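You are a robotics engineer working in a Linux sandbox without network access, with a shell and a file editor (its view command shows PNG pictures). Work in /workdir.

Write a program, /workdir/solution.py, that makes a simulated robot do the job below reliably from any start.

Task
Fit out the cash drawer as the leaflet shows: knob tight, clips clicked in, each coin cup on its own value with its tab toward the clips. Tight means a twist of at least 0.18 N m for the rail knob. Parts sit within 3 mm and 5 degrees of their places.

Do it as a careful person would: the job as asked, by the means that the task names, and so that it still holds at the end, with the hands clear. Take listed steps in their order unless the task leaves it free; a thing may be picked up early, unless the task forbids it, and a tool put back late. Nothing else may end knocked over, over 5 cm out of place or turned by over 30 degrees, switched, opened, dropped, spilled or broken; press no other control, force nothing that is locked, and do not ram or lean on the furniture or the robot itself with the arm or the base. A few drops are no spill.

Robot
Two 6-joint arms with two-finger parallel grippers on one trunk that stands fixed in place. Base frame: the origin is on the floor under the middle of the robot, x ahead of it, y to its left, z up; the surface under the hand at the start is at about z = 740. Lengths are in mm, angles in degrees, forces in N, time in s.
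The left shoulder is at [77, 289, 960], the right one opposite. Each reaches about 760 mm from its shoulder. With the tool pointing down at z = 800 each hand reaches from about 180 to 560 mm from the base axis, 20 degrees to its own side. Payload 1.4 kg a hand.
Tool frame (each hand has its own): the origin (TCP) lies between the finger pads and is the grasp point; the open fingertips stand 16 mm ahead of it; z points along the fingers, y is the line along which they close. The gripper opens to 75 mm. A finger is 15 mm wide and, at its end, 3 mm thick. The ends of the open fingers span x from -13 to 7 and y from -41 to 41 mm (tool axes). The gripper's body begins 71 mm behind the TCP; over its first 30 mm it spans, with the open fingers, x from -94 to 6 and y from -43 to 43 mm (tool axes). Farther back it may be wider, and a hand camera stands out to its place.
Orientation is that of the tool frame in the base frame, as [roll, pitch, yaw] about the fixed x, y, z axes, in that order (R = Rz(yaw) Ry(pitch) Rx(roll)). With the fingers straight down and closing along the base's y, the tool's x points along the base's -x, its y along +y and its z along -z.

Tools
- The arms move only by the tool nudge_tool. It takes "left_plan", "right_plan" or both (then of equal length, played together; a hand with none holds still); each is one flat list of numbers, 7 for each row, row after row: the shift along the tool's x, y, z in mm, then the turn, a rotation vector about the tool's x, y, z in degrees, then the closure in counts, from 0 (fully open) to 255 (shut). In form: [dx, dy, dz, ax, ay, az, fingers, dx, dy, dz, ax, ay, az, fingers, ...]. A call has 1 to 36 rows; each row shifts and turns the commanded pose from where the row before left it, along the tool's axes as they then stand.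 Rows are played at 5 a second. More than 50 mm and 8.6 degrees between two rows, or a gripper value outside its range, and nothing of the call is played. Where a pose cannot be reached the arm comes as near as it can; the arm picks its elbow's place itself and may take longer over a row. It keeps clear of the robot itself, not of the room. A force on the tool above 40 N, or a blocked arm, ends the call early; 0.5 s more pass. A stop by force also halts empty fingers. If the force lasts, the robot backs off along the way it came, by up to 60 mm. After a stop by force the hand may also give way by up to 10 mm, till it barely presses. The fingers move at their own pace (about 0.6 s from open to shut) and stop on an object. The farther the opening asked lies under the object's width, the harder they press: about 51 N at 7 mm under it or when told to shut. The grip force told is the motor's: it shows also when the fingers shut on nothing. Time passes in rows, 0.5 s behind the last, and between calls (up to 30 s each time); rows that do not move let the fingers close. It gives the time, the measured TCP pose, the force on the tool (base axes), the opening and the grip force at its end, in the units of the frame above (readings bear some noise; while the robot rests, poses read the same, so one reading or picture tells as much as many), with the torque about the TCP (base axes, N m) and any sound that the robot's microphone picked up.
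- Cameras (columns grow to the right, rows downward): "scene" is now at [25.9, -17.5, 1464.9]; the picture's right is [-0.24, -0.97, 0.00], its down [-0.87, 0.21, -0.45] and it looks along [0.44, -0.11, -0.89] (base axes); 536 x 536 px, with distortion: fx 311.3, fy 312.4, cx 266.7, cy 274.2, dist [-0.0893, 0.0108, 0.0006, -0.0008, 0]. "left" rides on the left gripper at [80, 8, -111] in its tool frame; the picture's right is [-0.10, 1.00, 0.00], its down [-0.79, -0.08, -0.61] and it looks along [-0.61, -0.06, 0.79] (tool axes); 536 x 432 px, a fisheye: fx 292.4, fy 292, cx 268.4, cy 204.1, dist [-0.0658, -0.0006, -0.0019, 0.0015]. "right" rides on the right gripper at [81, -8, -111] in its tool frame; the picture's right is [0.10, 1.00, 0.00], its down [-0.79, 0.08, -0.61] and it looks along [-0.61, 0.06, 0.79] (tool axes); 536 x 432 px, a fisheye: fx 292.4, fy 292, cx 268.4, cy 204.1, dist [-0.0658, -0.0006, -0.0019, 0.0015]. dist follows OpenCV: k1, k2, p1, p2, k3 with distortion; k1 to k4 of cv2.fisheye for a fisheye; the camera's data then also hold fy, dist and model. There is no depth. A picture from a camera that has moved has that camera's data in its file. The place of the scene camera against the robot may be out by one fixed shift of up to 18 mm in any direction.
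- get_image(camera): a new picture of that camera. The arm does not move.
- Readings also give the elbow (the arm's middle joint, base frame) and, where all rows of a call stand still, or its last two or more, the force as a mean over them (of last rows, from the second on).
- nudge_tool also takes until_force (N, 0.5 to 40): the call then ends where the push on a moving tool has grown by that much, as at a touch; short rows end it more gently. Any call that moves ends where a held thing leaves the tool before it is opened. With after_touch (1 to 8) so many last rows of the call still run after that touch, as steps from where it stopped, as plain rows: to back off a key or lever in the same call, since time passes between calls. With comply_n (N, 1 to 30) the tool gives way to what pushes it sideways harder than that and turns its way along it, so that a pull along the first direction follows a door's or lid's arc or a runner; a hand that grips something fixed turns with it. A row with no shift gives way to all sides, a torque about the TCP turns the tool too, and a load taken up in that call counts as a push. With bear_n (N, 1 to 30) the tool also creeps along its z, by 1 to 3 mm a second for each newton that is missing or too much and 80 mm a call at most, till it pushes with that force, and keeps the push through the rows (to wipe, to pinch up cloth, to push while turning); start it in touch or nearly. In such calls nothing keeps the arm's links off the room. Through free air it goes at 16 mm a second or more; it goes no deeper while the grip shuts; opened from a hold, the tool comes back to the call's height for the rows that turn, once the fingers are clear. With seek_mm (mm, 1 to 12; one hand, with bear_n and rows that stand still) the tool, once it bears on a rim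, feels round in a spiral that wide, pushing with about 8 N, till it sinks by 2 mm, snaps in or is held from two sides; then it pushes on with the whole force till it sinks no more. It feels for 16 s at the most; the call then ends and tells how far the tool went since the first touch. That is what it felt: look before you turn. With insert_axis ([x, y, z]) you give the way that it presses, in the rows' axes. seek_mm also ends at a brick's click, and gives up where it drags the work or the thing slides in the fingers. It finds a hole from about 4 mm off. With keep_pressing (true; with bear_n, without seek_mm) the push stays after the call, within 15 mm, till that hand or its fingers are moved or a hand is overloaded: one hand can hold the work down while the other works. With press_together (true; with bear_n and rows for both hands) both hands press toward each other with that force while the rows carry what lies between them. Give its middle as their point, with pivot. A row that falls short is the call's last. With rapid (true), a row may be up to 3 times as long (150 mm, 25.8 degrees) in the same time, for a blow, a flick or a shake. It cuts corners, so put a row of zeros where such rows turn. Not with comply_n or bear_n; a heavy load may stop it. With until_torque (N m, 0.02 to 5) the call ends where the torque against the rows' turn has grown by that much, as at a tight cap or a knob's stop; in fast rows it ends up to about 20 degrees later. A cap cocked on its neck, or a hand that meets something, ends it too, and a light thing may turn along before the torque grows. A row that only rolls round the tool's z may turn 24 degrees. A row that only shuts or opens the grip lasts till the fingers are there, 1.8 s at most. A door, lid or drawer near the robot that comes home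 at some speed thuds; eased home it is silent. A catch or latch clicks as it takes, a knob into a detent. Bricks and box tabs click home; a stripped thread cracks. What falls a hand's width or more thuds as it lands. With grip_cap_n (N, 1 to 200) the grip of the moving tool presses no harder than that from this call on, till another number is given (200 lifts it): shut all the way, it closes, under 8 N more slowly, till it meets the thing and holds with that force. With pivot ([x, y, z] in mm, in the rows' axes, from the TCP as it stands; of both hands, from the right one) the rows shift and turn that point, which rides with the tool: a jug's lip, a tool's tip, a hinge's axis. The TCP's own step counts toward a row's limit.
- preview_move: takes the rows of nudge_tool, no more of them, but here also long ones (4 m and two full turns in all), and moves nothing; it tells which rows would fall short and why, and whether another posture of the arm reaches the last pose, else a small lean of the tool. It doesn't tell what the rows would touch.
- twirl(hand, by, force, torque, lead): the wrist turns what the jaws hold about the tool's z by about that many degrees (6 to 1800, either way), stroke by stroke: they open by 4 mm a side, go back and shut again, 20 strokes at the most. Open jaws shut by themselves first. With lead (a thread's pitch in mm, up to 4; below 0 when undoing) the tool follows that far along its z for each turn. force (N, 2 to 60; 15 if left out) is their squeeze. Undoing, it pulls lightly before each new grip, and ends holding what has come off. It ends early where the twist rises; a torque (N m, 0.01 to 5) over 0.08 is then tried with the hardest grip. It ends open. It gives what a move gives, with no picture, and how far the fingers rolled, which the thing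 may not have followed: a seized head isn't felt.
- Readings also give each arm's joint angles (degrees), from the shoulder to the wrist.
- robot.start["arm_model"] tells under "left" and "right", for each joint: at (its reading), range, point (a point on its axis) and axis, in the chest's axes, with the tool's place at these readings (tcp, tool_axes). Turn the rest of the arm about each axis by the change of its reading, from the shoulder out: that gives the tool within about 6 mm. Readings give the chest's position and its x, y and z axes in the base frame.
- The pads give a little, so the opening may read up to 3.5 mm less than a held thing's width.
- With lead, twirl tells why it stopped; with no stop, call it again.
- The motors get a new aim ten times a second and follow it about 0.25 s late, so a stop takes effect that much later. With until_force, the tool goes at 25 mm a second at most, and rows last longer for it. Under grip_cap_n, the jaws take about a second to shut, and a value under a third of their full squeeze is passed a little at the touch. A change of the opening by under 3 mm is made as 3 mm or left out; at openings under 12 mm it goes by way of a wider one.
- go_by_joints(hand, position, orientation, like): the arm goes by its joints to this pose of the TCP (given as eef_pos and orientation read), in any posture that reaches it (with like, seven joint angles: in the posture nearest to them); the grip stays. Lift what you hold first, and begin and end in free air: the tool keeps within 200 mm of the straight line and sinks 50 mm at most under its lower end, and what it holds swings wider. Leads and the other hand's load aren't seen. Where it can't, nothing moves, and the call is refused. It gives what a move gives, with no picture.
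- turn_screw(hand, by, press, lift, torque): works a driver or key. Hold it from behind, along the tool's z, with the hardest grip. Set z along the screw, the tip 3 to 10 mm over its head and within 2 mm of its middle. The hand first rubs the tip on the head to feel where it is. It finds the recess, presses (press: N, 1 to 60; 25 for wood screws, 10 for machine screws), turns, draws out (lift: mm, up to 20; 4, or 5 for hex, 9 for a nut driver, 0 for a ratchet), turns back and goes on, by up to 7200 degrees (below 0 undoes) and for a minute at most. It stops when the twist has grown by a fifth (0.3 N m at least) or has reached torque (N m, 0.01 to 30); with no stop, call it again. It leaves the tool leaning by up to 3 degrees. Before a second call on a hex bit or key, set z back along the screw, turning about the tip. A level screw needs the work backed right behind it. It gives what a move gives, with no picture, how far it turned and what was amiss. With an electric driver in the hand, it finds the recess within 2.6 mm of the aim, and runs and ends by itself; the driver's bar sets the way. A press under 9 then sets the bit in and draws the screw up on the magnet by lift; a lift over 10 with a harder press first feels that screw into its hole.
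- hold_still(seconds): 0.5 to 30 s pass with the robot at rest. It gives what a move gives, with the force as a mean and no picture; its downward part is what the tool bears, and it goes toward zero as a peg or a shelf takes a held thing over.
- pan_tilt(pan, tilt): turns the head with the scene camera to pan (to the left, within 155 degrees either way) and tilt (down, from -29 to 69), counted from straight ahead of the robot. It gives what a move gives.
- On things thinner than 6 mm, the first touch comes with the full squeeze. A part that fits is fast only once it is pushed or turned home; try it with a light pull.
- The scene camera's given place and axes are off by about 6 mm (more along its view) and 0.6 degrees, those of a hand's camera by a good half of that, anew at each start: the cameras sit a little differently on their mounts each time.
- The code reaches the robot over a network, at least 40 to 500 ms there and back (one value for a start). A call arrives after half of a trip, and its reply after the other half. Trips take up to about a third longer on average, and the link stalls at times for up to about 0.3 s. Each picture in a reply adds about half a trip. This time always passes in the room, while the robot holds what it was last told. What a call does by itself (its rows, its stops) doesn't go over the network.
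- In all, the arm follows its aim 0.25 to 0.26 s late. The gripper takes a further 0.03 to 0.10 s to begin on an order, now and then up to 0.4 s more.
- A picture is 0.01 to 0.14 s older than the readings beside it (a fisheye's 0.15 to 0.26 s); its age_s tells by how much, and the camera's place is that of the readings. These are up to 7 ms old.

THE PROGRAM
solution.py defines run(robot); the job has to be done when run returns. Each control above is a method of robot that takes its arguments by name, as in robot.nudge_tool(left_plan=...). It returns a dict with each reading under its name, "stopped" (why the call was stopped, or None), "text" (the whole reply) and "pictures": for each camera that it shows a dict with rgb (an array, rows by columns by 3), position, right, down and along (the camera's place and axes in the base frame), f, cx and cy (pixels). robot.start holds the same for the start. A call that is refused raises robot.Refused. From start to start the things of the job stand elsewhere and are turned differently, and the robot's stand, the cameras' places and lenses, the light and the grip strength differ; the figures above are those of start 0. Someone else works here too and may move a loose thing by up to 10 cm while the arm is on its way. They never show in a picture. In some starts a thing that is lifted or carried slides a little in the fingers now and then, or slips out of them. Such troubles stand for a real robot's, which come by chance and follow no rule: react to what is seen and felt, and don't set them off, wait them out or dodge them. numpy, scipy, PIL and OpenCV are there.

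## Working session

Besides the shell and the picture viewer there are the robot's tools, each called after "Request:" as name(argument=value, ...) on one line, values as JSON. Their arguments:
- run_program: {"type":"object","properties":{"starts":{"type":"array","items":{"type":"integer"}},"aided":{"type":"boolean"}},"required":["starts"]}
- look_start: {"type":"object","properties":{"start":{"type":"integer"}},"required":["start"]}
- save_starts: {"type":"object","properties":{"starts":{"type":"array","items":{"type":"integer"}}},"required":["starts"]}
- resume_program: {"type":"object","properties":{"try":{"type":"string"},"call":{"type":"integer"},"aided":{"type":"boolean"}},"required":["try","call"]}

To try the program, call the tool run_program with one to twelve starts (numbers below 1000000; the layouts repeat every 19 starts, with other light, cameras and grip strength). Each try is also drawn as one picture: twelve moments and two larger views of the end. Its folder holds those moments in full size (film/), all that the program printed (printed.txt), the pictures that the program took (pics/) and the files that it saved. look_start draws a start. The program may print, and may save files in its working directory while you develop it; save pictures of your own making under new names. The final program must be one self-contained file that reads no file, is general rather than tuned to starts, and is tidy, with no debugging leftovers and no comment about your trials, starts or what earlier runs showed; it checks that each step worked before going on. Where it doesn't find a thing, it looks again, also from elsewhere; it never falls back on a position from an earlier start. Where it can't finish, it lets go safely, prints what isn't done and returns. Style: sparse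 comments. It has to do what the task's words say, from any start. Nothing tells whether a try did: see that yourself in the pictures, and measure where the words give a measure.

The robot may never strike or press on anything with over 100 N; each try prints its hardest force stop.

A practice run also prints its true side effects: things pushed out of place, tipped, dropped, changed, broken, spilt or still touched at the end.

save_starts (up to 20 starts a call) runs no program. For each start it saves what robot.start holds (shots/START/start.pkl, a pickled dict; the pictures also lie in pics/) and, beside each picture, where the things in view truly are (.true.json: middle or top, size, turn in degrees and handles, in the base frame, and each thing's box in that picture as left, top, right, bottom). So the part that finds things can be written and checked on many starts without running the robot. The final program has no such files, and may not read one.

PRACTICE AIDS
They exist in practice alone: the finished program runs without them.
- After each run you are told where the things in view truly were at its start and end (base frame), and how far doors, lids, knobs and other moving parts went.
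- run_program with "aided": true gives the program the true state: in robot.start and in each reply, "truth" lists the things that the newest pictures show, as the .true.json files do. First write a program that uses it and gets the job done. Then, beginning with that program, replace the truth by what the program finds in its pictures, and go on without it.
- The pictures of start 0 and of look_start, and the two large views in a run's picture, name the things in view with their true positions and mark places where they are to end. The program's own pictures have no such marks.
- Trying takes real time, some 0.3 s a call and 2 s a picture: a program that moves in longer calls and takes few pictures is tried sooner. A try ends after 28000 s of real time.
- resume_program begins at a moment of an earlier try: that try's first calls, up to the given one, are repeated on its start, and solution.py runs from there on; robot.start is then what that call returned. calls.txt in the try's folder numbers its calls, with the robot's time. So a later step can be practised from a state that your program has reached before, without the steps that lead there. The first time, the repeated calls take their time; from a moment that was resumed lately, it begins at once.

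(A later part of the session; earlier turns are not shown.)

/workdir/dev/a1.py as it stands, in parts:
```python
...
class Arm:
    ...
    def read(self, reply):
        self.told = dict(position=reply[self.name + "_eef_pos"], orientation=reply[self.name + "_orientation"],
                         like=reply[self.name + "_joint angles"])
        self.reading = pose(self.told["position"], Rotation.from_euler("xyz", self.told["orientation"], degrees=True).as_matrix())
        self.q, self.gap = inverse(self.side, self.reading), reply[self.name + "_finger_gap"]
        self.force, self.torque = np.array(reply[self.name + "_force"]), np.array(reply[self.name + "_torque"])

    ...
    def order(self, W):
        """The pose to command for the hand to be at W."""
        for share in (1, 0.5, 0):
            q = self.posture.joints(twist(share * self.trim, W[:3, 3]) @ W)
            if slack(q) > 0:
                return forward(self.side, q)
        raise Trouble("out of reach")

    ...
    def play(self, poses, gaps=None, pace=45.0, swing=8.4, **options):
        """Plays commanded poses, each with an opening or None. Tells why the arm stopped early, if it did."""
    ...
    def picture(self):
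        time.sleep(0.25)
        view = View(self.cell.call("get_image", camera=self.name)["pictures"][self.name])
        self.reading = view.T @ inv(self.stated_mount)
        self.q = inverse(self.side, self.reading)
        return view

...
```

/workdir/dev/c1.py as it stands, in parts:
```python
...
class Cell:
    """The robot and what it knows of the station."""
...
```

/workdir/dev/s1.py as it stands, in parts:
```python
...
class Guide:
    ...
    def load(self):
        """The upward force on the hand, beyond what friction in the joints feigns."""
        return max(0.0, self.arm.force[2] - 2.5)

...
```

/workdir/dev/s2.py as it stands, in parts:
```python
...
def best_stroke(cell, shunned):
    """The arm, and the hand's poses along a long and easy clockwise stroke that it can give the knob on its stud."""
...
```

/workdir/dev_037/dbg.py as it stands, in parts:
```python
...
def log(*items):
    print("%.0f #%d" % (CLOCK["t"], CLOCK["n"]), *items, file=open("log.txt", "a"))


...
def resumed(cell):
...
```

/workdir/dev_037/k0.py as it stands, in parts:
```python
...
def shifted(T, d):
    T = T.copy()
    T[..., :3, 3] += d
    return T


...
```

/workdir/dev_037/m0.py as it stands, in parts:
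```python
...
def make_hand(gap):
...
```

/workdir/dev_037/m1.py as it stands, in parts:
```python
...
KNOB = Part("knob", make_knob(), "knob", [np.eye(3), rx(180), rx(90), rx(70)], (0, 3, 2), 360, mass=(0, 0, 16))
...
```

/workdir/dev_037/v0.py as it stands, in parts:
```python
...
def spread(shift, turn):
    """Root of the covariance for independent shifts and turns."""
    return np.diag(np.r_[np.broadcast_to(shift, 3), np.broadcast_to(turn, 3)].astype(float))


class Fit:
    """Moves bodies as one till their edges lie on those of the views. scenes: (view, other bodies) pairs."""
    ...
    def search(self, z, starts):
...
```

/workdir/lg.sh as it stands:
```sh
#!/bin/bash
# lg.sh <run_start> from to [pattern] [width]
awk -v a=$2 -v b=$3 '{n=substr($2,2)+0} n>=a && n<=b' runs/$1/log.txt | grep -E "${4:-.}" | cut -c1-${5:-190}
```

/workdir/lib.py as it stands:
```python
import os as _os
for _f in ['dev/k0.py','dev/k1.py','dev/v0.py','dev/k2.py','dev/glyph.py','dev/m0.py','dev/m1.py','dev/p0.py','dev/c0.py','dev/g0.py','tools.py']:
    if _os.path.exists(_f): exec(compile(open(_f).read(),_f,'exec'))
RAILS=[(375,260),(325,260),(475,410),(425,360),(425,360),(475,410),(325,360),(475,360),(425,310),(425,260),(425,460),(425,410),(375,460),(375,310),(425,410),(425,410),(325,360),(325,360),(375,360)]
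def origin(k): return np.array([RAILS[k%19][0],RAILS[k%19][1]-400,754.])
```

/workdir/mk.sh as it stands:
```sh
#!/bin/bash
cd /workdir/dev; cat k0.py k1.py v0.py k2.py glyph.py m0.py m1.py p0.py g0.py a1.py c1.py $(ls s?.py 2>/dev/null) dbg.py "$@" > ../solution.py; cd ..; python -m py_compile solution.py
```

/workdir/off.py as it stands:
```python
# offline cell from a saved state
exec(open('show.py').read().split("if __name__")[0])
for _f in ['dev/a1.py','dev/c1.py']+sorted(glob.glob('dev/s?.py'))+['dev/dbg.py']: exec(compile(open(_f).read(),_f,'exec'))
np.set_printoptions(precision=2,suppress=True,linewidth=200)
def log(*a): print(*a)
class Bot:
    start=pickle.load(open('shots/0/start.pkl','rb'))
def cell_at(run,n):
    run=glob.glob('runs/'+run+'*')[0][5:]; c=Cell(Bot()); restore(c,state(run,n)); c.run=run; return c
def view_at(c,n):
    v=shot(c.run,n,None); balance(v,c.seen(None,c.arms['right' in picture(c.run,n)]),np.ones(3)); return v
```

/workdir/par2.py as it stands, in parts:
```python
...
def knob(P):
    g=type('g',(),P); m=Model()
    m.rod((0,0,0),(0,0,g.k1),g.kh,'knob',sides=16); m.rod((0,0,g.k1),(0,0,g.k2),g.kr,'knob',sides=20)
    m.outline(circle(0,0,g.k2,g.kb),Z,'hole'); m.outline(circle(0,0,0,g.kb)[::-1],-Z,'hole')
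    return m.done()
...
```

View /workdir/v/a.png

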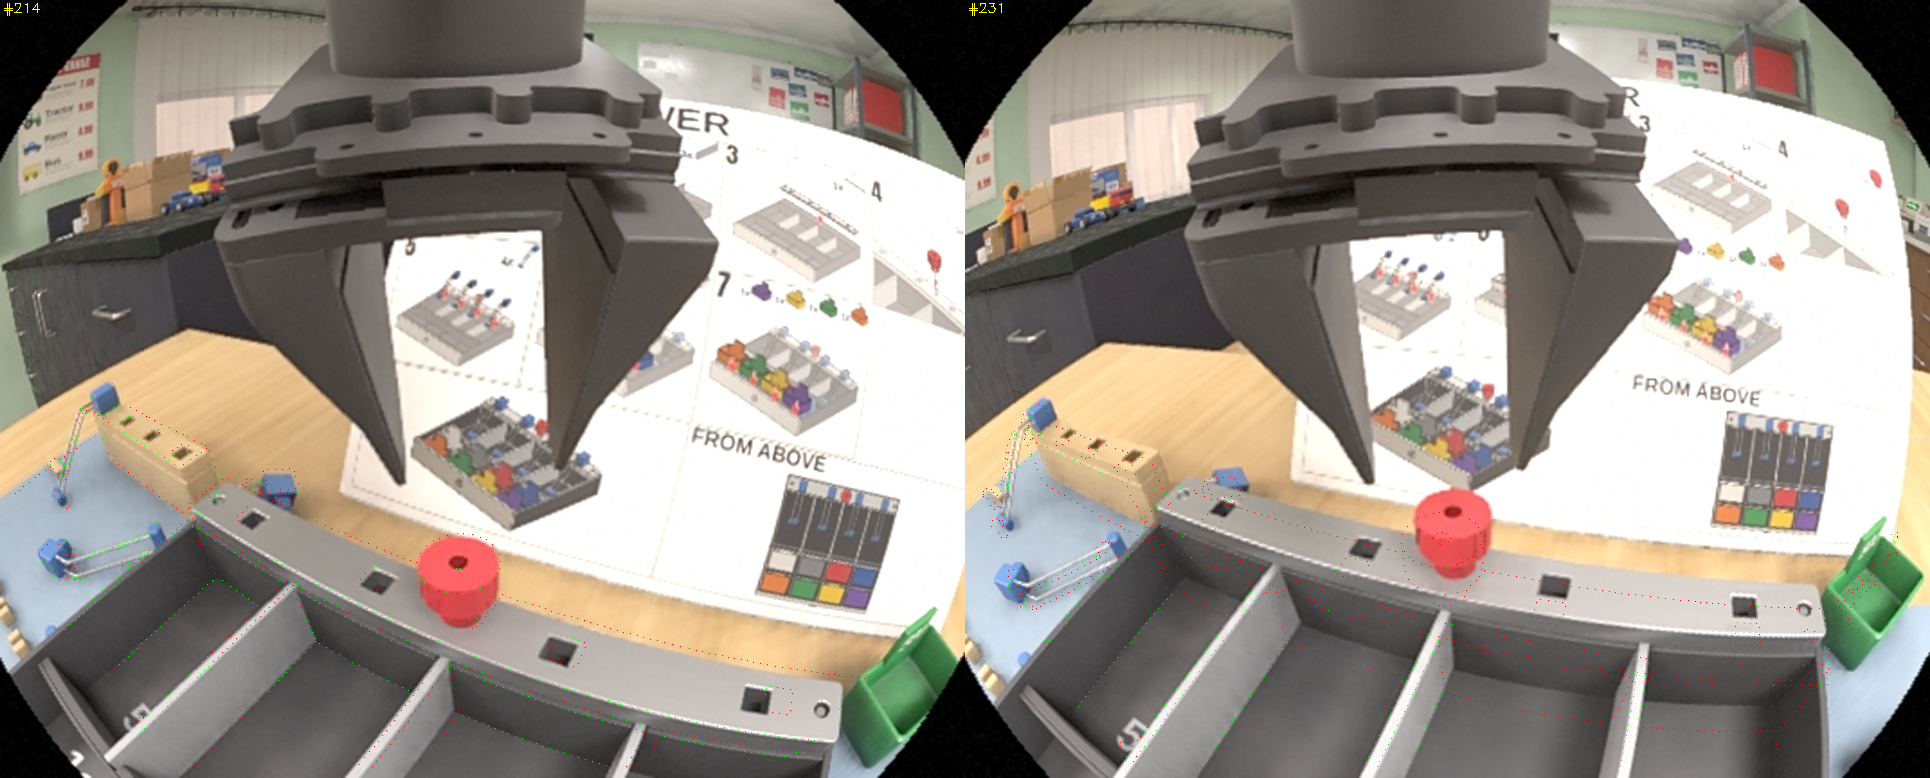

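```bash
cd /workdir && cat > fx.py <<'E'
import re,glob,sys,numpy as np
for run in sys.argv[1:]:
  for d in sorted(glob.glob(f'runs/{run}_start*'),key=lambda s:int(s.split('start')[1])):
    out=[];go=False;n=0
    for l in open(d+'/log.txt'):
        go|='PLAN' in l
        m=re.search(r'#(\d+) look (\w)\w+ \[.*?\] fix \[(.*?)\] sup (\S+) (\d+) (\w+)',l)
        if m and go:
            n+=1; f=np.array(m[3].split(),float)
            if np.linalg.norm(f[:3])>4.5 or m[6]=='False' and int(m[5])>60: out.append('#%s%s(%.0f %s%s)'%(m[1],m[2],np.linalg.norm(f[:3]),m[4],'' if m[6]=='True' else 'F'))
    print(d[5:],n,' '.join(out)[:300])
E
python fx.py 039 037; grep -E " stroke |STROKE|TROUBLE the|anchor" runs/037_start29/log.txt | cut -c1-130 | head -20
```

```text
039_start22 86 
039_start25 91 
039_start26 88 #30l(5 0.73) #57r(5 0.80)
039_start27 93 
039_start28 86 #37r(5 0.64) #44l(6 0.78) #241r(5 0.79)
039_start29 118 #40l(5 0.83) #214l(0 0.22F) #214l(13 0.65) #235l(2 0.22F) #235l(12 0.81) #242l(2 0.18F) #242l(7 0.28F) #244l(6 0.33F) #244l(6 0.34F) #252l(5 0.55) #353l(1 0.15F) #353l(7 0.31F) #377r(6 0.74) #408r(6 0.65)
039_start30 84 
039_start31 87 
039_start32 81 #58r(5 0.67)
039_start35 85 
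039_start36 82 
039_start37 81 
037_start19 85 #127l(5 0.74)
037_start21 115 
037_start22 118 #29r(5 0.74) #116l(5 0.73) #139r(5 0.79) #154r(5 0.79) #229r(2 0.12F) #229r(25 0.29F) #233r(5 0.14F) #233r(20 0.19F)
037_start23 97 
037_start24 104 
037_start25 120 
037_start26 109 
037_start27 99 
037_start28 91 
037_start29 130 #288l(1 0.27F) #288l(13 0.51) #290l(1 0.14F) #290l(13 0.57)
037_start33 89 
037_start34 83 
240 #143 STROKE left 20 [-33.9  59.9  45.2  63.5  30.4  79.5] [-22.9  60.2  44.7  63.5 -28.7 -81. ]
253 #152 stroke 19 most 0.00 0.03 23.6 [-2.3  7.9 -9.7  2.6  1.3 -0.3]
261 #157 TROUBLE the fingers missed it
261 #157 STROKE left 17 [-31.   55.6  52.4  54.6  20.6  60. ] [-25.5  58.6  46.8  60.2 -20.3 -70.2]
312 #191 STROKE left 17 [-33.1  48.2  67.8  40.1  25.4  52.2] [-22.9  59.9  45.5  63.2 -28.8 -81. ]
328 #198 stroke 16 most 0.00 0.14 23.5 [-4.6  3.7 -5.6  0.8  1.1 -2. ]
337 #202 stroke 16 most 0.00 0.12 24.7 [-7.2  4.5 -7.6  1.3  1.7 -1.1]
346 #206 stroke 16 most 0.00 0.1 23.5 [ -7.    6.2 -11.4   2.    1.6  -1.1]
354 #210 stroke 16 most 0.00 0.13 24.1 [-6.3  5.3 -8.   1.4  1.4 -1.3]
364 #215 stroke 16 most 0.00 0.12 24.7 [-7.9  5.9 -9.9  1.8  1.7 -0.9]
372 #219 stroke 16 most 0.00 0.11 23.1 [-5.4  3.6 -6.7  1.   1.1 -1. ]
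381 #223 stroke 16 most 0.00 0.13 24.5 [-6.4  5.3 -8.9  1.4  1.5 -1.5]
390 #227 stroke 16 most 0.00 0.13 24.3 [ -8.8   5.4 -10.7   1.6   1.9  -0.8]
399 #232 stroke 16 most 0.00 0.12 23.1 [-7.4  4.3 -9.6  1.   1.7 -1.5]
407 #236 stroke 16 most 0.00 0.16 24.5 [-6.1  3.7 -7.2  0.8  1.4 -1.6]
416 #240 stroke 16 most 0.00 0.13 24.7 [-7.   4.  -8.8  1.2  1.6 -1.1]
425 #244 stroke 16 most 0.00 0.15 23.3 [ -8.7   5.6 -11.3   1.2   2.   -1.1]
434 #249 stroke 16 most 0.00 0.1 24.1 [-7.6  4.9 -9.2  1.   1.7 -1.4]
442 #253 stroke 16 most 0.00 0.16 24.8 [-7.   4.1 -8.7  0.8  1.7 -1.3]
451 #257 stroke 16 most 0.00 0.08 23.6 [-6.8  4.4 -8.1  1.1  1.8 -0.7]
```

```bash
cd /workdir && cat > dev/e14.py <<'E'


def probe(cell, arm, tag):
    view = arm.picture()
    W = arm.W
    view.T = W @ arm.mount
    marks = cell.fixed[:2] + [t.body for t in cell.things if t.done and t.part is not KNOB]
    others = [(make_hand(round(arm.gap)), W), cell.knob.body]
    root = spread((5, 5, 5), (2, 2, 2))
    f = Fit([(view, others)], marks, W[:3, 3], root, starts=10)
    log(tag, "q", arm.q, "like", np.array(arm.told["like"]), "W", W[:3, 3], "true-model", -(root @ f.z), "sup %.2f" % f.support, "aim-read", arm.aim[:3, 3] - arm.reading[:3, 3], "F", arm.force, "M", arm.torque * 10, "gap", arm.gap)


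def run(robot):
    cell = Cell(robot)
    resumed(cell)
    arm, stroke = best_stroke(cell, [])
    path = [shifted(W, Z * 5.5) for W in stroke]
    arm.trim = np.zeros(6)
    probe(cell, arm, "start")
    arm.play([arm.aim], [0])
    probe(cell, arm, "closed")
    for k in (4, 8, 12, 16, 19):
        arm.play([arm.order(W) for W in path[k - 3:k + 1]])
        probe(cell, arm, "grip %d" % k)
    arm.play([arm.aim], [44])
    probe(cell, arm, "open")
    for k in (16, 12, 8, 4, 0):
        arm.play([arm.order(W) for W in path[k:k + 4][::-1]])
        probe(cell, arm, "back %d" % k)
E
./mk.sh e14.py && echo "039_start29 173" > resume.txt
```

```text
(no output)
```

Request:
resume_program(try="039_start29", call=173, aided=true)

```text
start 29: the program ran to its end; ended at 286 s after 25 calls; force stops 0; side effects: none; picture: runs/040_start29/film.png
truly, at the start (base frame, mm): note divider middle [340.0, 275.0, 774.0], turned -90.0 degrees; note divider middle [340.0, 315.0, 774.0], turned -90.0 degrees; note divider middle [340.0, 355.0, 774.0], turned -90.0 degrees; clip rail middle [425.0, 460.0, 767.0], turned 0.0 degrees; coin cup middle [461.0, -381.0, 778.0], turned -95.0 degrees; coin cup middle [402.0, -189.0, 780.0], turned 89.0 degrees; coin cup middle [473.0, -274.0, 780.0], turned 111.0 degrees; coin cup middle [305.0, -175.0, 780.0], turned -90.0 degrees; coin cup middle [558.0, -324.0, 780.0], turned 1.0 degrees; coin cup middle [580.0, -155.0, 780.0], turned -52.0 degrees; coin cup middle [298.0, -266.0, 780.0], turned 119.0 degrees; coin cup middle [465.0, -175.0, 780.0], turned -90.0 degrees; rail knob middle [335.0, 405.0, 767.0], turned -90.0 degrees; note clip middle [525.0, 404.0, 787.0], turned -90.0 degrees; note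 clip middle [564.0, 239.0, 760.0], turned -74.0 degrees; note clip middle [479.0, 294.0, 764.0], turned 135.0 degrees
truly, at the end (base frame, mm): note divider middle [465.0, -16.0, 778.0], turned -90.0 degrees; note divider middle [465.0, 60.0, 778.0], turned -90.0 degrees; note divider middle [465.0, 135.0, 778.0], turned -90.0 degrees; clip rail middle [539.0, 60.0, 803.0], turned -90.0 degrees; coin cup middle [461.0, -382.0, 777.0], turned -94.0 degrees; coin cup middle [402.0, -189.0, 780.0], turned 89.0 degrees; coin cup middle [473.0, -274.0, 780.0], turned 111.0 degrees; coin cup middle [305.0, -175.0, 780.0], turned -90.0 degrees; coin cup middle [558.0, -324.0, 780.0], turned 1.0 degrees; coin cup middle [580.0, -155.0, 780.0], turned -52.0 degrees; coin cup middle [298.0, -266.0, 780.0], turned 119.0 degrees; coin cup middle [465.0, -175.0, 780.0], turned -90.0 degrees; rail knob middle [499.0, 3.0, 770.0], turned -61.0 degrees; note clip middle [525.0, 404.0, 787.0], turned -90.0 degrees; note clip middle [479.0, 294.0, 764.0], turned 135.0 degrees; note clip middle [365.0, 246.0, 764.0], turned 176.0 degrees
```

```bash
cd /workdir && cut -c1-250 runs/040_start29/log.txt | sed -E 's/like \[[^]]*\] //'; cat show.py | head -9; ls runs/040_start29/pics | head -30
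```

```text
0 #174 start q [-34.1  59.8  43.7  64.8  30.5  79.6] W [111.4  -4.1  89. ] true-model [ 1.2  1.6  0.9 -0.5 -0.2 -0.1] sup 0.76 aim-read [ 1.4 -0.9 -0.5] F [-4.7  3.4 -2.4] M [-0.3  0.1 -0.1] gap 38.9
264 #176 closed q [-34.   59.8  43.5  65.1  30.5  79.5] W [111.3  -3.4  89.7] true-model [ 1.   1.2  1.2 -0.5 -0.2 -0.1] sup 0.76 aim-read [ 1.5 -1.7 -1.1] F [-6.4  5.5 -0.3] M [ 0.1 -0.4  0.2] gap 24.
266 #178 grip 4 q [-32.6  45.6  70.6  35.4  23.1  43.8] W [113.3  -2.4  91.5] true-model [ 2.7 -2.5  2.7 -0.6 -0.1 -0.1] sup 0.79 aim-read [-4.   1.3 -5.4] F [ 6.3 -5.1  4.9] M [0.9 1.3 0.2] gap 24.1
268 #180 grip 8 q [-29.7  39.9  81.8  21.2   7.1  11.6] W [111.4  -2.1  91.4] true-model [ 2.7 -3.7  2.8 -0.4  0.2 -0.3] sup 0.80 aim-read [-2.   3.7 -5.4] F [ 2.9 -3.8  6.9] M [1.2 2.5 1.1] gap 24.1
270 #182 grip 12 q [-26.3  40.8  80.2  23.  -10.3 -19.3] W [113.2   0.6  91.6] true-model [ 1.6 -3.1  2.8 -0.2 -0.1 -0.1] sup 0.75 aim-read [-2.4  3.3 -5.6] F [ 1.6 -0.9  2.9] M [-0.3  0.   0.5] gap 24
272 #184 grip 16 q [-23.9  48.   66.2  40.6 -24.6 -52.4] W [113.3   0.4  91.8] true-model [ 0.5 -3.4  2.4 -0.3 -0.3 -0. ] sup 0.73 aim-read [ 0.   4.7 -5.6] F [-8.9  2.7  1.5] M [0.2 0.5 0.7] gap 24.1
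274 #186 grip 19 q [-22.8  59.4  44.4  63.4 -31.2 -80.7] W [115.2  -2.1  92.7] true-model [-2.3 -2.   1.  -0.3 -0.1 -0.2] sup 0.71 aim-read [ 0.3  7.1 -6.7] F [-7.5  2.3 10.9] M [0.7 2.4 0.6] gap 24.0
276 #188 open q [-23.   60.2  43.3  64.6 -29.1 -80.8] W [115.6   2.8  89.4] true-model [-1.5 -0.5  0.5  0.1 -0.2 -0.1] sup 0.71 aim-read [-0.3  2.3 -3.1] F [-8.9  4.2 -0.2] M [-0.4  0.1 -0.2] gap 43.9
278 #190 back 16 q [-23.6  49.   65.2  41.9 -24.2 -53.7] W [113.9   4.5  87.4] true-model [ 7.2 -2.4  6.7 -0.4 -1.1  0.1] sup 0.74 aim-read [-0.7  0.6 -0.8] F [ 6.8 -1.8  0.7] M [-0.1  0.4 -0.3] gap 43
280 #192 back 12 q [-26.1  41.6  79.9  24.1 -10.3 -20.1] W [110.6   4.4  85.1] true-model [ 2.3 -0.8  1.  -0.1 -0.   0.1] sup 0.75 aim-read [ 0.1 -0.5  1.7] F [ 6.5 -2.1 -0.3] M [ 0.5  0.5 -0.4] gap 43
282 #194 back 8 q [-29.6  40.6  81.3  22.3   7.1  10.7] W [110.4   1.2  87.6] true-model [ 3.3 -0.5  1.4 -0.2  0.   0. ] sup 0.78 aim-read [-1.2  0.3 -1.1] F [-4.6  3.3 -1.1] M [-0.2 -0.4 -0.6] gap 43.9
284 #196 back 4 q [-32.4  45.5  71.2  35.5  22.4  43.3] W [110.   -0.7  88.4] true-model [ 4.1  0.1  1.5 -0.4  0.1 -0. ] sup 0.78 aim-read [-0.8 -0.5 -2. ] F [-7.1  4.5  0.9] M [-0.5  0.2 -0.6] gap 43.
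286 #198 back 0 q [-33.8  60.   43.6  64.9  29.9  79.1] W [111.1  -3.2  87.5] true-model [-0.6  3.3 -2.4 -0.1  0.4 -0. ] sup 0.76 aim-read [-0.4 -0.3 -1. ] F [-9.4  7.1 -1.1] M [-0.5 -0.2 -0.5] gap 43.
import sys,os
exec(open('lib.py').read())
src=open('dev/a1.py').read()+open('dev/c1.py').read()
def state(run,n): return pickle.load(open(f'runs/{run}/state/{n if os.path.exists(f"runs/{run}/state/{n}.pkl") else n-1}.pkl','rb'))
PARTS=[DIVIDER]*3+[RAIL,KNOB]+[CLIP]*4+list(CUPS.values())
def picture(run,n):
    calls=[int(l.split()[0]) for l in open(f'runs/{run}/calls.txt') if 'get_image' in l]
    files=sorted((f for f in glob.glob(f'runs/{run}/pics/*.png') if '/000_' not in f),key=lambda f:int(f.split('/')[-1].split('_')[0]))
    return files[calls.index(n)-len(calls)]
203_left.json
203_left.png
205_left.json
205_left.png
208_left.json
208_left.png
210_left.json
210_left.png
212_left.json
212_left.png
214_left.json
214_left.png
216_left.json
216_left.png
218_left.json
218_left.png
220_left.json
220_left.png
222_left.json
222_left.png
225_left.json
225_left.png
227_left.json
227_left.png
229_left.json
229_left.png
```

```bash
cd /workdir && python - <<'E'
exec(open('show.py').read().split("if __name__")[0])
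fs=sorted(glob.glob('runs/040_start29/pics/*_left.png'),key=lambda f:int(f.split('/')[-1].split('_')[0]))
print(fs)
ims=[cv2.imread(f)[::-1,::-1] for f in fs[-8:-2]]
cv2.imwrite('v/a.png',np.vstack([np.hstack(ims[:3]),np.hstack(ims[3:])]))
import json
for f in fs[-8:-2]: print({k:v for k,v in json.load(open(f[:-3]+'json')).items() if k in('age_s','position')})
exec(open('off.py').read())
for run,ns in (('040_start29',(187,188,189,190,191,192)),('039_start29',(212,213,214,215))):
  for n in ns:
    a=cell_at(run,n).arms[0]; print(n,a.q.round(2),a.told['like'],a.force)
E
```

```text
['runs/040_start29/pics/203_left.png', 'runs/040_start29/pics/205_left.png', 'runs/040_start29/pics/208_left.png', 'runs/040_start29/pics/210_left.png', 'runs/040_start29/pics/212_left.png', 'runs/040_start29/pics/214_left.png', 'runs/040_start29/pics/216_left.png', 'runs/040_start29/pics/218_left.png', 'runs/040_start29/pics/220_left.png', 'runs/040_start29/pics/222_left.png', 'runs/040_start29/pics/225_left.png', 'runs/040_start29/pics/227_left.png', 'runs/040_start29/pics/229_left.png']
{'position': [519.9, 174.1, 909.9], 'age_s': 0.161}
{'position': [576.6, 167.0, 910.6], 'age_s': 0.169}
{'position': [576.7, 169.9, 911.8], 'age_s': 0.179}
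{'position': [522.4, 177.5, 907.7], 'age_s': 0.173}
{'position': [452.5, 151.1, 902.9], 'age_s': 0.158}
{'position': [410.0, 91.0, 904.0], 'age_s': 0.187}
187 [-22.83  59.94  43.77  64.58 -29.17 -81.05] [22.8, 59.9, 0.0, 43.8, 64.5, 60.9, -81.0] [-8.9  4.2 -0.2]
188 [-22.97  60.15  43.26  64.64 -29.13 -80.8 ] [22.8, 59.9, 0.0, 43.8, 64.5, 60.9, -81.0] [-8.9  4.2 -0.2]
189 [-23.54  48.84  65.33  42.07 -24.16 -53.82] [23.5, 48.8, 0.0, 65.3, 42.2, 65.8, -53.9] [ 6.8 -1.8  0.7]
190 [-23.64  48.96  65.19  41.94 -24.15 -53.68] [23.5, 48.8, 0.0, 65.3, 42.2, 65.8, -53.9] [ 6.8 -1.8  0.7]
191 [-26.1   41.4   80.23  24.15 -10.39 -20.18] [26.1, 41.4, 0.0, 80.3, 24.1, 79.6, -20.2] [ 6.5 -2.1 -0.3]
192 [-26.12  41.57  79.94  24.15 -10.32 -20.11] [26.1, 41.4, 0.0, 80.3, 24.1, 79.6, -20.2] [ 6.5 -2.1 -0.3]
212 [-34.1   62.57  29.69  72.99  32.91  79.83] [34.1, 62.8, 0.0, 29.3, 73.2, 122.9, 79.9] [-8.   6.1 -1.4]
213 [-31.39  56.37  41.67  64.78  21.08  60.45] [31.4, 56.4, 0.0, 41.7, 64.8, 111.0, 60.4] [ 9.2 -7.   0.9]
214 [-31.38  56.52  41.57  64.83  21.1   60.5 ] [31.4, 56.4, 0.0, 41.7, 64.8, 111.0, 60.4] [ 9.2 -7.   0.9]
215 [-31.95  51.57  56.48  55.14  21.05  60.57] [31.9, 51.5, 0.0, 56.6, 55.0, 111.0, 60.5] [ 7.5 -4.5  0.7]
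```

View /workdir/v/a.png

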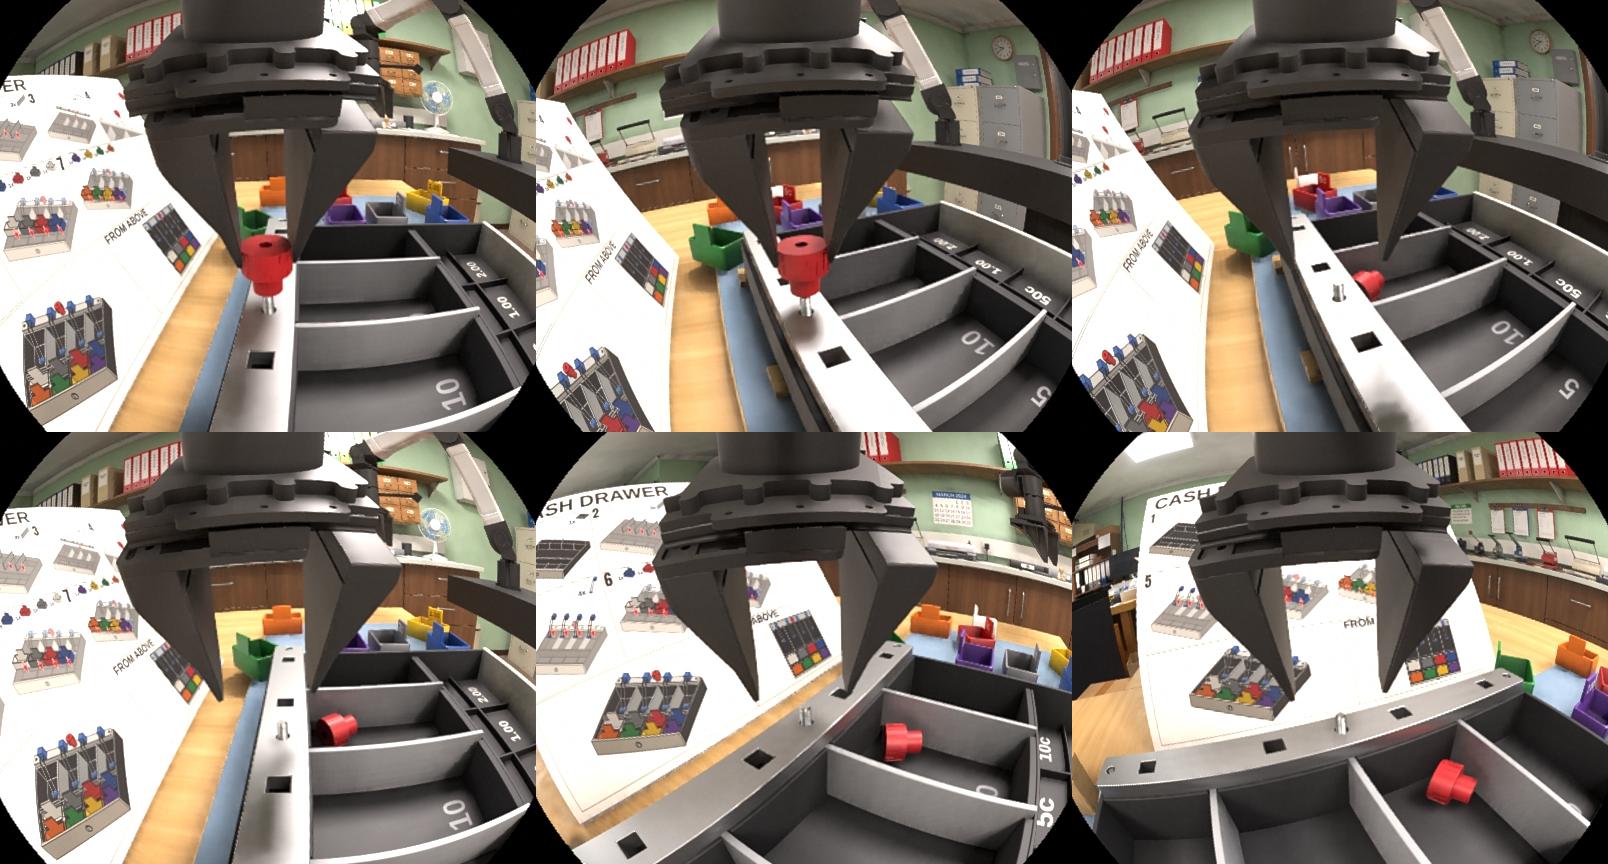

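```bash
cd /workdir && ./lg.sh 039_start28 270 284 "go |press|STOP|SOUND|PLAN" 150; echo; ./lg.sh 039_start25 28 46 "divider|look|TROUBLE" 210; echo; ./lg.sh 039_start32 40 62 "go " 140; echo;  ./lg.sh 039_start22 36 56 "go |side" 140
```

```text
485 #272 go 19.5 [0. 0. 0. 0.] is [ 1.2  0.1 19.8] F [1.7 0.8 1.6] M [-0.3  1.1 -0.3] gap 17.3
487 #274 go 12.5 [0. 0. 0. 0.] is [-0.1  0.8 12.6] F [ 2.  -0.3  1.4] M [-0.4  1.1  0.5] gap 17.3
488 #275 go 2.3 [0. 0. 0. 0.] is [-0.9  1.   2.7] F [ 0.2 -0.3  3. ] M [0.  0.8 0.1] gap 17.3
489 #276 press 3.0 F [-11.2  -1.6  16.1] sunk 2.7702334448371317 gap 17.3
490 #277 press 5.5 F [-19.2  -1.9  23. ] sunk 3.5742575139884565 gap 16.9
491 #278 press 8.0 F [-19.8  -1.8  23.6] sunk 3.933190768889162 gap 16.9
492 #279 SOUND heard: snap
492 #279 STOP right stopped in row 1 (right hand): the force on the tool passed its limit at 43 N (the readings are from after the stop); the commande
492 #280 press 10.5 F [-6.3 -0.9  2.7] sunk 2.1151458904985816 gap 16.9
496 #284 PLAN clip <left c1.52 tilt47 tip[ 0.7 -0.   8.3] y[-0.  1. -0.] gap33> -> <left c1.66 tilt45 tip[0.7 0.  8.3] y[0. 1. 0.] gap26> goal[114.5  

58 #29 look right [ -80.9 -280.4  150.7] fix [-0.6  0.1 -0.8 -0.  -0.  -0. ] sup 0.66 809 True
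62 #31 look right [ 120.1 -420.   106.5] fix [ 1.  -1.8 -0.1 -0.6 -0.  -0.1] sup 0.66 263 True
70 #34 look left [-62.8 343.5 100.3] fix [ 0.2  0.2  0.7  0.3  0.  -0.1] sup 0.67 486 True
70 #34 track divider <0.81 sup0.85 n171 col0.68 bl0.20 sh0.97 [-84.7 254.5  -0.1] r[-0.1  0.3 -0.2]>
70 #34 track divider <0.88 sup0.89 n173 col0.79 bl0.21 sh0.98 [-84.7 294.6  -0.1] r[ 0.   0.2 -0.1]>
70 #34 PLAN divider <right c2.14 tilt15 tip[-26.8   0.   26.3] y[-0.  1. -0.] gap20> -> <right c0.20 tilt15 tip[-26.8   0.   26.3] y[0. 1. 0.] gap20> goal[ 39.6 -75.    4.3] r[0. 0. 0.]
79 #37 look right [-115.8  217.    85.6] fix [-0.7 -1.2 -0.5  0.2  0.  -0.1] sup 0.65 542 True
79 #37 track divider <0.34 sup0.53 n69 col0.62 bl0.50 sh0.57 [-85.1 214.8  -0. ] r[ 0.   0.  -0.1]>
79 #37 detect divider <0.34 sup0.53 n69 col0.62 bl0.50 sh0.57 [-85.1 214.8  -0. ] r[ 0.   0.  -0.1]>
79 #37 track divider <0.31 sup0.48 n68 col0.55 bl0.42 sh0.50 [-85. 255.  -0.] r[-0.1  0.  -0.2]>
79 #37 track divider <0.38 sup0.57 n95 col0.31 bl0.26 sh0.58 [-85.2 295.2  -0. ] r[0.1 0.  0.1]>
79 #37 TROUBLE divider it is not in sight
83 #39 look right [-52.4 177.7 101.7] fix [-2.1 -0.2 -0.2  0.1  0.1  0.1] sup 0.67 695 True
83 #39 track divider <1.06 sup0.93 n129 col0.92 bl0.09 sh1.00 [-84.7 215.   -0. ] r[-0.  0. -0.]>
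83 #39 detect divider <1.06 sup0.93 n129 col0.92 bl0.09 sh1.00 [-84.7 215.   -0. ] r[-0.  0. -0.]> <1.06 sup0.93 n129 col0.92 bl0.09 sh1.00 [-84.7 215.   -0. ] r[-0.  0. -0.]>
83 #39 track divider <0.98 sup0.86 n158 col0.85 bl0.09 sh0.92 [-85.4 255.2  -0. ] r[ 0.1 -0.   0. ]>
83 #39 PLAN divider <right c1.91 tilt15 tip[-1.8  0.  26.3] y[-0.  1. -0.] gap20> -> <right c0.19 tilt15 tip[-1.8  0.  26.3] y[0. 1. 0.] gap20> goal[ 39.6 -75.    4.3] r[0. 0. 0.]
87 #41 look right [-92.6 215.4  84.6] fix [ 0.7  0.1 -0.2  0.1 -0.1  0. ] sup 0.63 731 True
87 #41 track divider <0.38 sup0.54 n106 col0.62 bl0.44 sh0.82 [-85.2 215.1  -0. ] r[-0.   0.  -0.2]>
87 #41 detect divider <0.38 sup0.54 n106 col0.62 bl0.44 sh0.82 [-85.2 215.1  -0. ] r[-0.   0.  -0.2]>
87 #41 track divider <0.56 sup0.64 n133 col0.65 bl0.31 sh0.83 [-85.3 255.2  -0. ] r[-0.   0.1 -0.1]>
87 #41 detect divider <0.56 sup0.64 n133 col0.65 bl0.31 sh0.83 [-85.3 255.2  -0. ] r[-0.   0.1 -0.1]> <0.69 sup0.71 n80 col0.86 bl0.18 sh0.74 [-31.7 256.8  -3.9] r[ 0.5 -5.6 -2.2]>
87 #41 track divider <0.43 sup0.58 n142 col0.33 bl0.21 sh0.83 [-85.3 295.3  -0. ] r[0.2 0.  0.1]>
87 #41 detect divider <0.43 sup0.58 n142 col0.33 bl0.21 sh0.83 [-85.3 295.3  -0. ] r[0.2 0.  0.1]>
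87 #41 TROUBLE divider it is not in sight
92 #43 look right [-52.2 176.8  99.8] fix [-0.3 -0.3  0.6  0.2  0.1 -0.1] sup 0.66 696 True
92 #43 track divider <1.07 sup0.95 n131 col0.93 bl0.11 sh1.00 [-84.8 215.1  -0. ] r[-0.  0. -0.]>
92 #43 detect divider <1.07 sup0.95 n131 col0.93 bl0.11 sh1.00 [-84.8 215.1  -0. ] r[-0.  0. -0.]> <1.07 sup0.95 n131 col0.93 bl0.11 sh1.00 [-84.8 215.1  -0. ] r[-0.  0. -0.]>
92 #43 track divider <0.97 sup0.86 n160 col0.84 bl0.09 sh0.91 [-85.1 255.4  -0. ] r[ 0.1  0.  -0. ]>
92 #43 PLAN divider <right c3.07 tilt7 tip[49.1 -0.  26.4] y[ 0. -1.  0.] gap20> -> <right c0.35 tilt8 tip[49.1  0.  26.4] y[ 0. -1.  0.] gap20> goal[ 39.6 -75.    4.3] r[  0.   0. 180.]
100 #45 look right [-35.3 217.3  85.3] fix [ 1.   0.1  0.1 -0.2 -0.4  0.1] sup 0.73 871 True
100 #45 track divider <0.90 sup0.87 n109 col0.77 bl0.14 sh0.94 [-85.4 215.6   0. ] r[0.4 0.  0.1]>
100 #45 track divider <0.91 sup0.81 n100 col0.76 bl0.07 sh0.70 [-85.2 255.2  -0. ] r[-0.1  0.   0.1]>
100 #45 track divider <0.53 sup0.72 n147 col0.25 bl0.15 sh0.96 [-85.4 295.4  -0. ] r[ 0.2 -0.1 -0.1]>
100 #45 detect divider <0.53 sup0.72 n147 col0.25 bl0.15 sh0.96 [-85.4 295.4  -0. ] r[ 0.2 -0.1 -0.1]>

94 #41 go 43.0 [-6.5  0.   4.5  0. ] is [-6.6  0.1 42.7] F [-2.8 -1.   1.1] M [-0.2  0.  -0.6] gap 3.0
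95 #42 go 32.7 [-6.5  0.   4.5  0. ] is [-6.8  0.2 32.9] F [ 1.2 -0.4  0.8] M [0.2 0.4 0.1] gap 3.0
96 #43 go 28.0 [-6.5  0.   4.5  0. ] is [-6.4  1.2 28. ] F [ 1.2 -1.1  2.4] M [-0.4  0.4  0.1] gap 3.0
98 #44 go 28.0 [ 3.4 -2.4  4.5  0. ] is [-0.9 -1.9 26.9] F [-5.5 -1.5 -0.3] M [ 0.1  0.8 -0.5] gap 3.0
100 #45 go 27.6 [ 3.4 -0.4  2.5  0. ] is [ 0.7  0.3 32.2] F [4.3 1.6 9.6] M [-0.9  4.9  0.7] gap 3.0
102 #46 go 27.6 [ 3.4 -0.9  2.5  0.4] is [ 0.6  0.1 31.9] F [ 3.5 -0.6  8.4] M [-1.1  4.8  0.5] gap 3.0
103 #47 go 27.6 [ 3.4 -1.2  2.5  0.8] is [ 1.  -0.4 31.9] F [4.6 1.1 9.8] M [-1.1  5.2 -0.1] gap 3.0
105 #48 go 27.6 [ 3.4 -1.7  2.5  1.2] is [ 1.2 -2.8 31.8] F [-0.8 -0.9  8.4] M [-0.9  3.5 -0.6] gap 3.0
106 #49 go 27.6 [ 3.4  0.2  2.5 -0.5] is [ 1.   1.5 29.5] F [-0.1  0.   1.9] M [0.1 0.7 0. ] gap 3.0
107 #50 go 19.0 [ 1.4  0.2  0.  -0.5] is [ 0.7  1.5 17.3] F [ 5.8  1.3 -2.1] M [ 0.1  0.8 -0.3] gap 3.0
109 #51 go 8.0 [ 1.4  0.2  0.  -0.5] is [1.  1.5 8.4] F [-0.3 -0.4  2.2] M [0.3 0.5 0.2] gap 3.0
110 #52 go -3.0 [ 1.4  0.2  0.  -0.5] is [0.7 1.1 0. ] F [-1.1  0.2  7.8] M [-0.1 -4.8 -0.3] gap 3.0

80 #40 side <0.79 sup0.79 n106 col0.55 bl0.07 sh0.85 [ 34.6 -76.3  70.5] r[-0.   4.2 -0.5]> change [0.1 0.  0.1] [ 0.1 -0.4  0. ]
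81 #41 go 50.0 [-6.5  0.   4.5  0. ] is [-6.2 -2.5 52.9] F [2.  0.8 2.9] M [-0.6  0.6 -0.6] gap 2.9
82 #43 go 43.0 [-6.5  0.   4.5  0. ] is [-6.9  0.6 41.1] F [-2.  -1.9  1.3] M [-0.4  0.4  0. ] gap 2.9
84 #44 go 32.7 [-6.5  0.   4.5  0. ] is [-7.8  1.1 31.8] F [ 0.1 -0.7  2. ] M [-0.5  0.  -0.1] gap 2.9
84 #45 go 28.0 [-6.5  0.   4.5  0. ] is [-8.2  0.9 26.6] F [0.7 1.  2. ] M [0.  0.6 0. ] gap 2.9
87 #46 go 28.0 [ 5.2 -2.1  4.5  0. ] is [ 0.2 -2.  23.7] F [-6.7 -2.5  0.7] M [ 0. -1. -1.] gap 2.9
88 #47 go 27.6 [ 5.2 -0.4  2.5  0. ] is [ 0.2  0.1 29.6] F [-1.5 -0.9 11.4] M [-1.3  8.   0.3] gap 2.9
90 #48 go 27.6 [ 5.2 -0.8  2.5  0.4] is [ 0.7 -1.1 29.1] F [-2.9 -1.  13.7] M [-1.1  8.1  0. ] gap 2.9
91 #49 go 27.6 [ 5.2  0.2  2.5 -0.5] is [ 0.8  0.1 28.8] F [-0.8  0.7 12.3] M [-1.4  8.1  0.4] gap 2.9
92 #50 go 27.6 [ 5.2  0.6  2.5 -0.9] is [ 0.7  0.2 28.4] F [-8.7 -4.  13. ] M [-0.4  7.4  0. ] gap 2.9
94 #51 go 27.6 [ 5.2  1.   2.5 -1.3] is [ 0.3  0.8 26.2] F [-1.  -0.4  3.9] M [-0.6  3.6  0.4] gap 2.9
95 #52 go 19.0 [ 3.2  1.   0.  -1.3] is [ 0.8  1.7 19.9] F [ 0.7 -0.8 11.5] M [-0.7  9.4  1.9] gap 2.9
96 #53 go 8.0 [ 3.2  1.   0.  -1.3] is [ 1.3 -0.5 15.8] F [-12.   -3.9  29.5] M [-0.8  7.8  0.8] gap 2.9
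97 #54 go 5.0 [ 3.2  1.   0.  -1.3] is [ 0.8 -0.6 13.8] F [-11.2  -2.   30.1] M [-2.1  8.6  1.5] gap 2.9
```

```bash
cd /workdir && ./lg.sh 039_start35 300 312 "." 250 | grep -v track; cat runs/039_start*/log.txt | grep -E " look " | awk '{n=NF; s=$(n-2); c=$(n-1); if(c>=150){b=int(s*20)/20; h[b]++}} END{for(k in h) print k,h[k]}' | sort -n | tr '\n' ';'
```

```text
463 #300 SOUND heard: snap
463 #300 press 7.5 F [-3.9  1.4 12.8] sunk 4.812618033404078 gap 16.9
466 #304 look left [116.  112.8 114.9] fix [ 0.1  0.5  0.3 -0.1 -0.   0.1] sup 0.68 379 True
466 #304 sits clip <1.01 sup0.81 n227 col0.94 bl0.10 sh1.00 [114.5 112.6  53.8] r[-0.1 -0.4  0. ]> <1.02 sup0.82 n228 col0.95 bl0.09 sh1.00 [114.1 112.6  54.7] r[-0.2 -0.9 -0. ]> 0.2765761093606328 0.38329801952094644
466 #304 ===== fit_clips
466 #304 PLAN blue cup <right c0.52 tilt0 tip[21.4 -0.  35. ] y[-0.  1.  0.] gap48> -> <right c0.46 tilt0 tip[21.4  0.  35. ] y[0. 1. 0.] gap48> goal[ -52.3 -112.5    4.3] r[0. 0. 0.]
473 #307 look right [ -96.8 -235.4   93.4] fix [ 0.9 -0.   0.   0.  -0.1 -0.1] sup 0.82 675 True
473 #307 detect grey cup <0.64 sup0.56 n221 col0.39 bl0.22 sh0.77 [ -25.4 -203.4   -0.1] r[  -0.2   -0.7 -115. ]> <0.59 sup0.47 n46 col0.83 bl0.08 sh0.20 [-170.3 -257.7   33.2] r[  -4.2 -169.5   -0.4]>
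473 #307 take 0.5619676549731676 0.7585153644226097 2
477 #308 STOP right ["right hand out of reach, approached as far as the arm can: row 2 (row 2: the arm would meet the robot's body; short by 11.0 mm and 0.0 degrees)"]
478 #309 TROUBLE blue cup it found no way there; nothing moved
480 #311 look right [ -70.4 -228.1   97.5] fix [ 0.3  1.   0.5 -0.   0.1  0.2] sup 0.74 756 True
480 #311 detect blue cup <0.69 sup0.64 n333 col0.77 bl0.22 sh1.00 [-120.8 -235.6    0.7] r[-0.9  1.3 -0.1]> <0.69 sup0.64 n333 col0.77 bl0.22 sh1.00 [-120.8 -235.6    0.7] r[-0.9  1.3 -0.1]>
480 #311 PLAN blue cup <right c0.84 tilt2 tip[21.4 -0.  39. ] y[-1.  0.  0.] gap20> -> <right c0.17 tilt0 tip[21.4 -0.  39. ] y[-1.  0.  0.] gap20> goal[ -52.3 -112.5    4.3] r[0. 0. 0.]
0.15 2;0.2 2;0.25 1;0.3 4;0.35 2;0.4 4;0.45 8;0.5 4;0.55 13;0.6 51;0.65 135;0.7 205;0.75 259;0.8 279;0.85 103;0.9 6;
```

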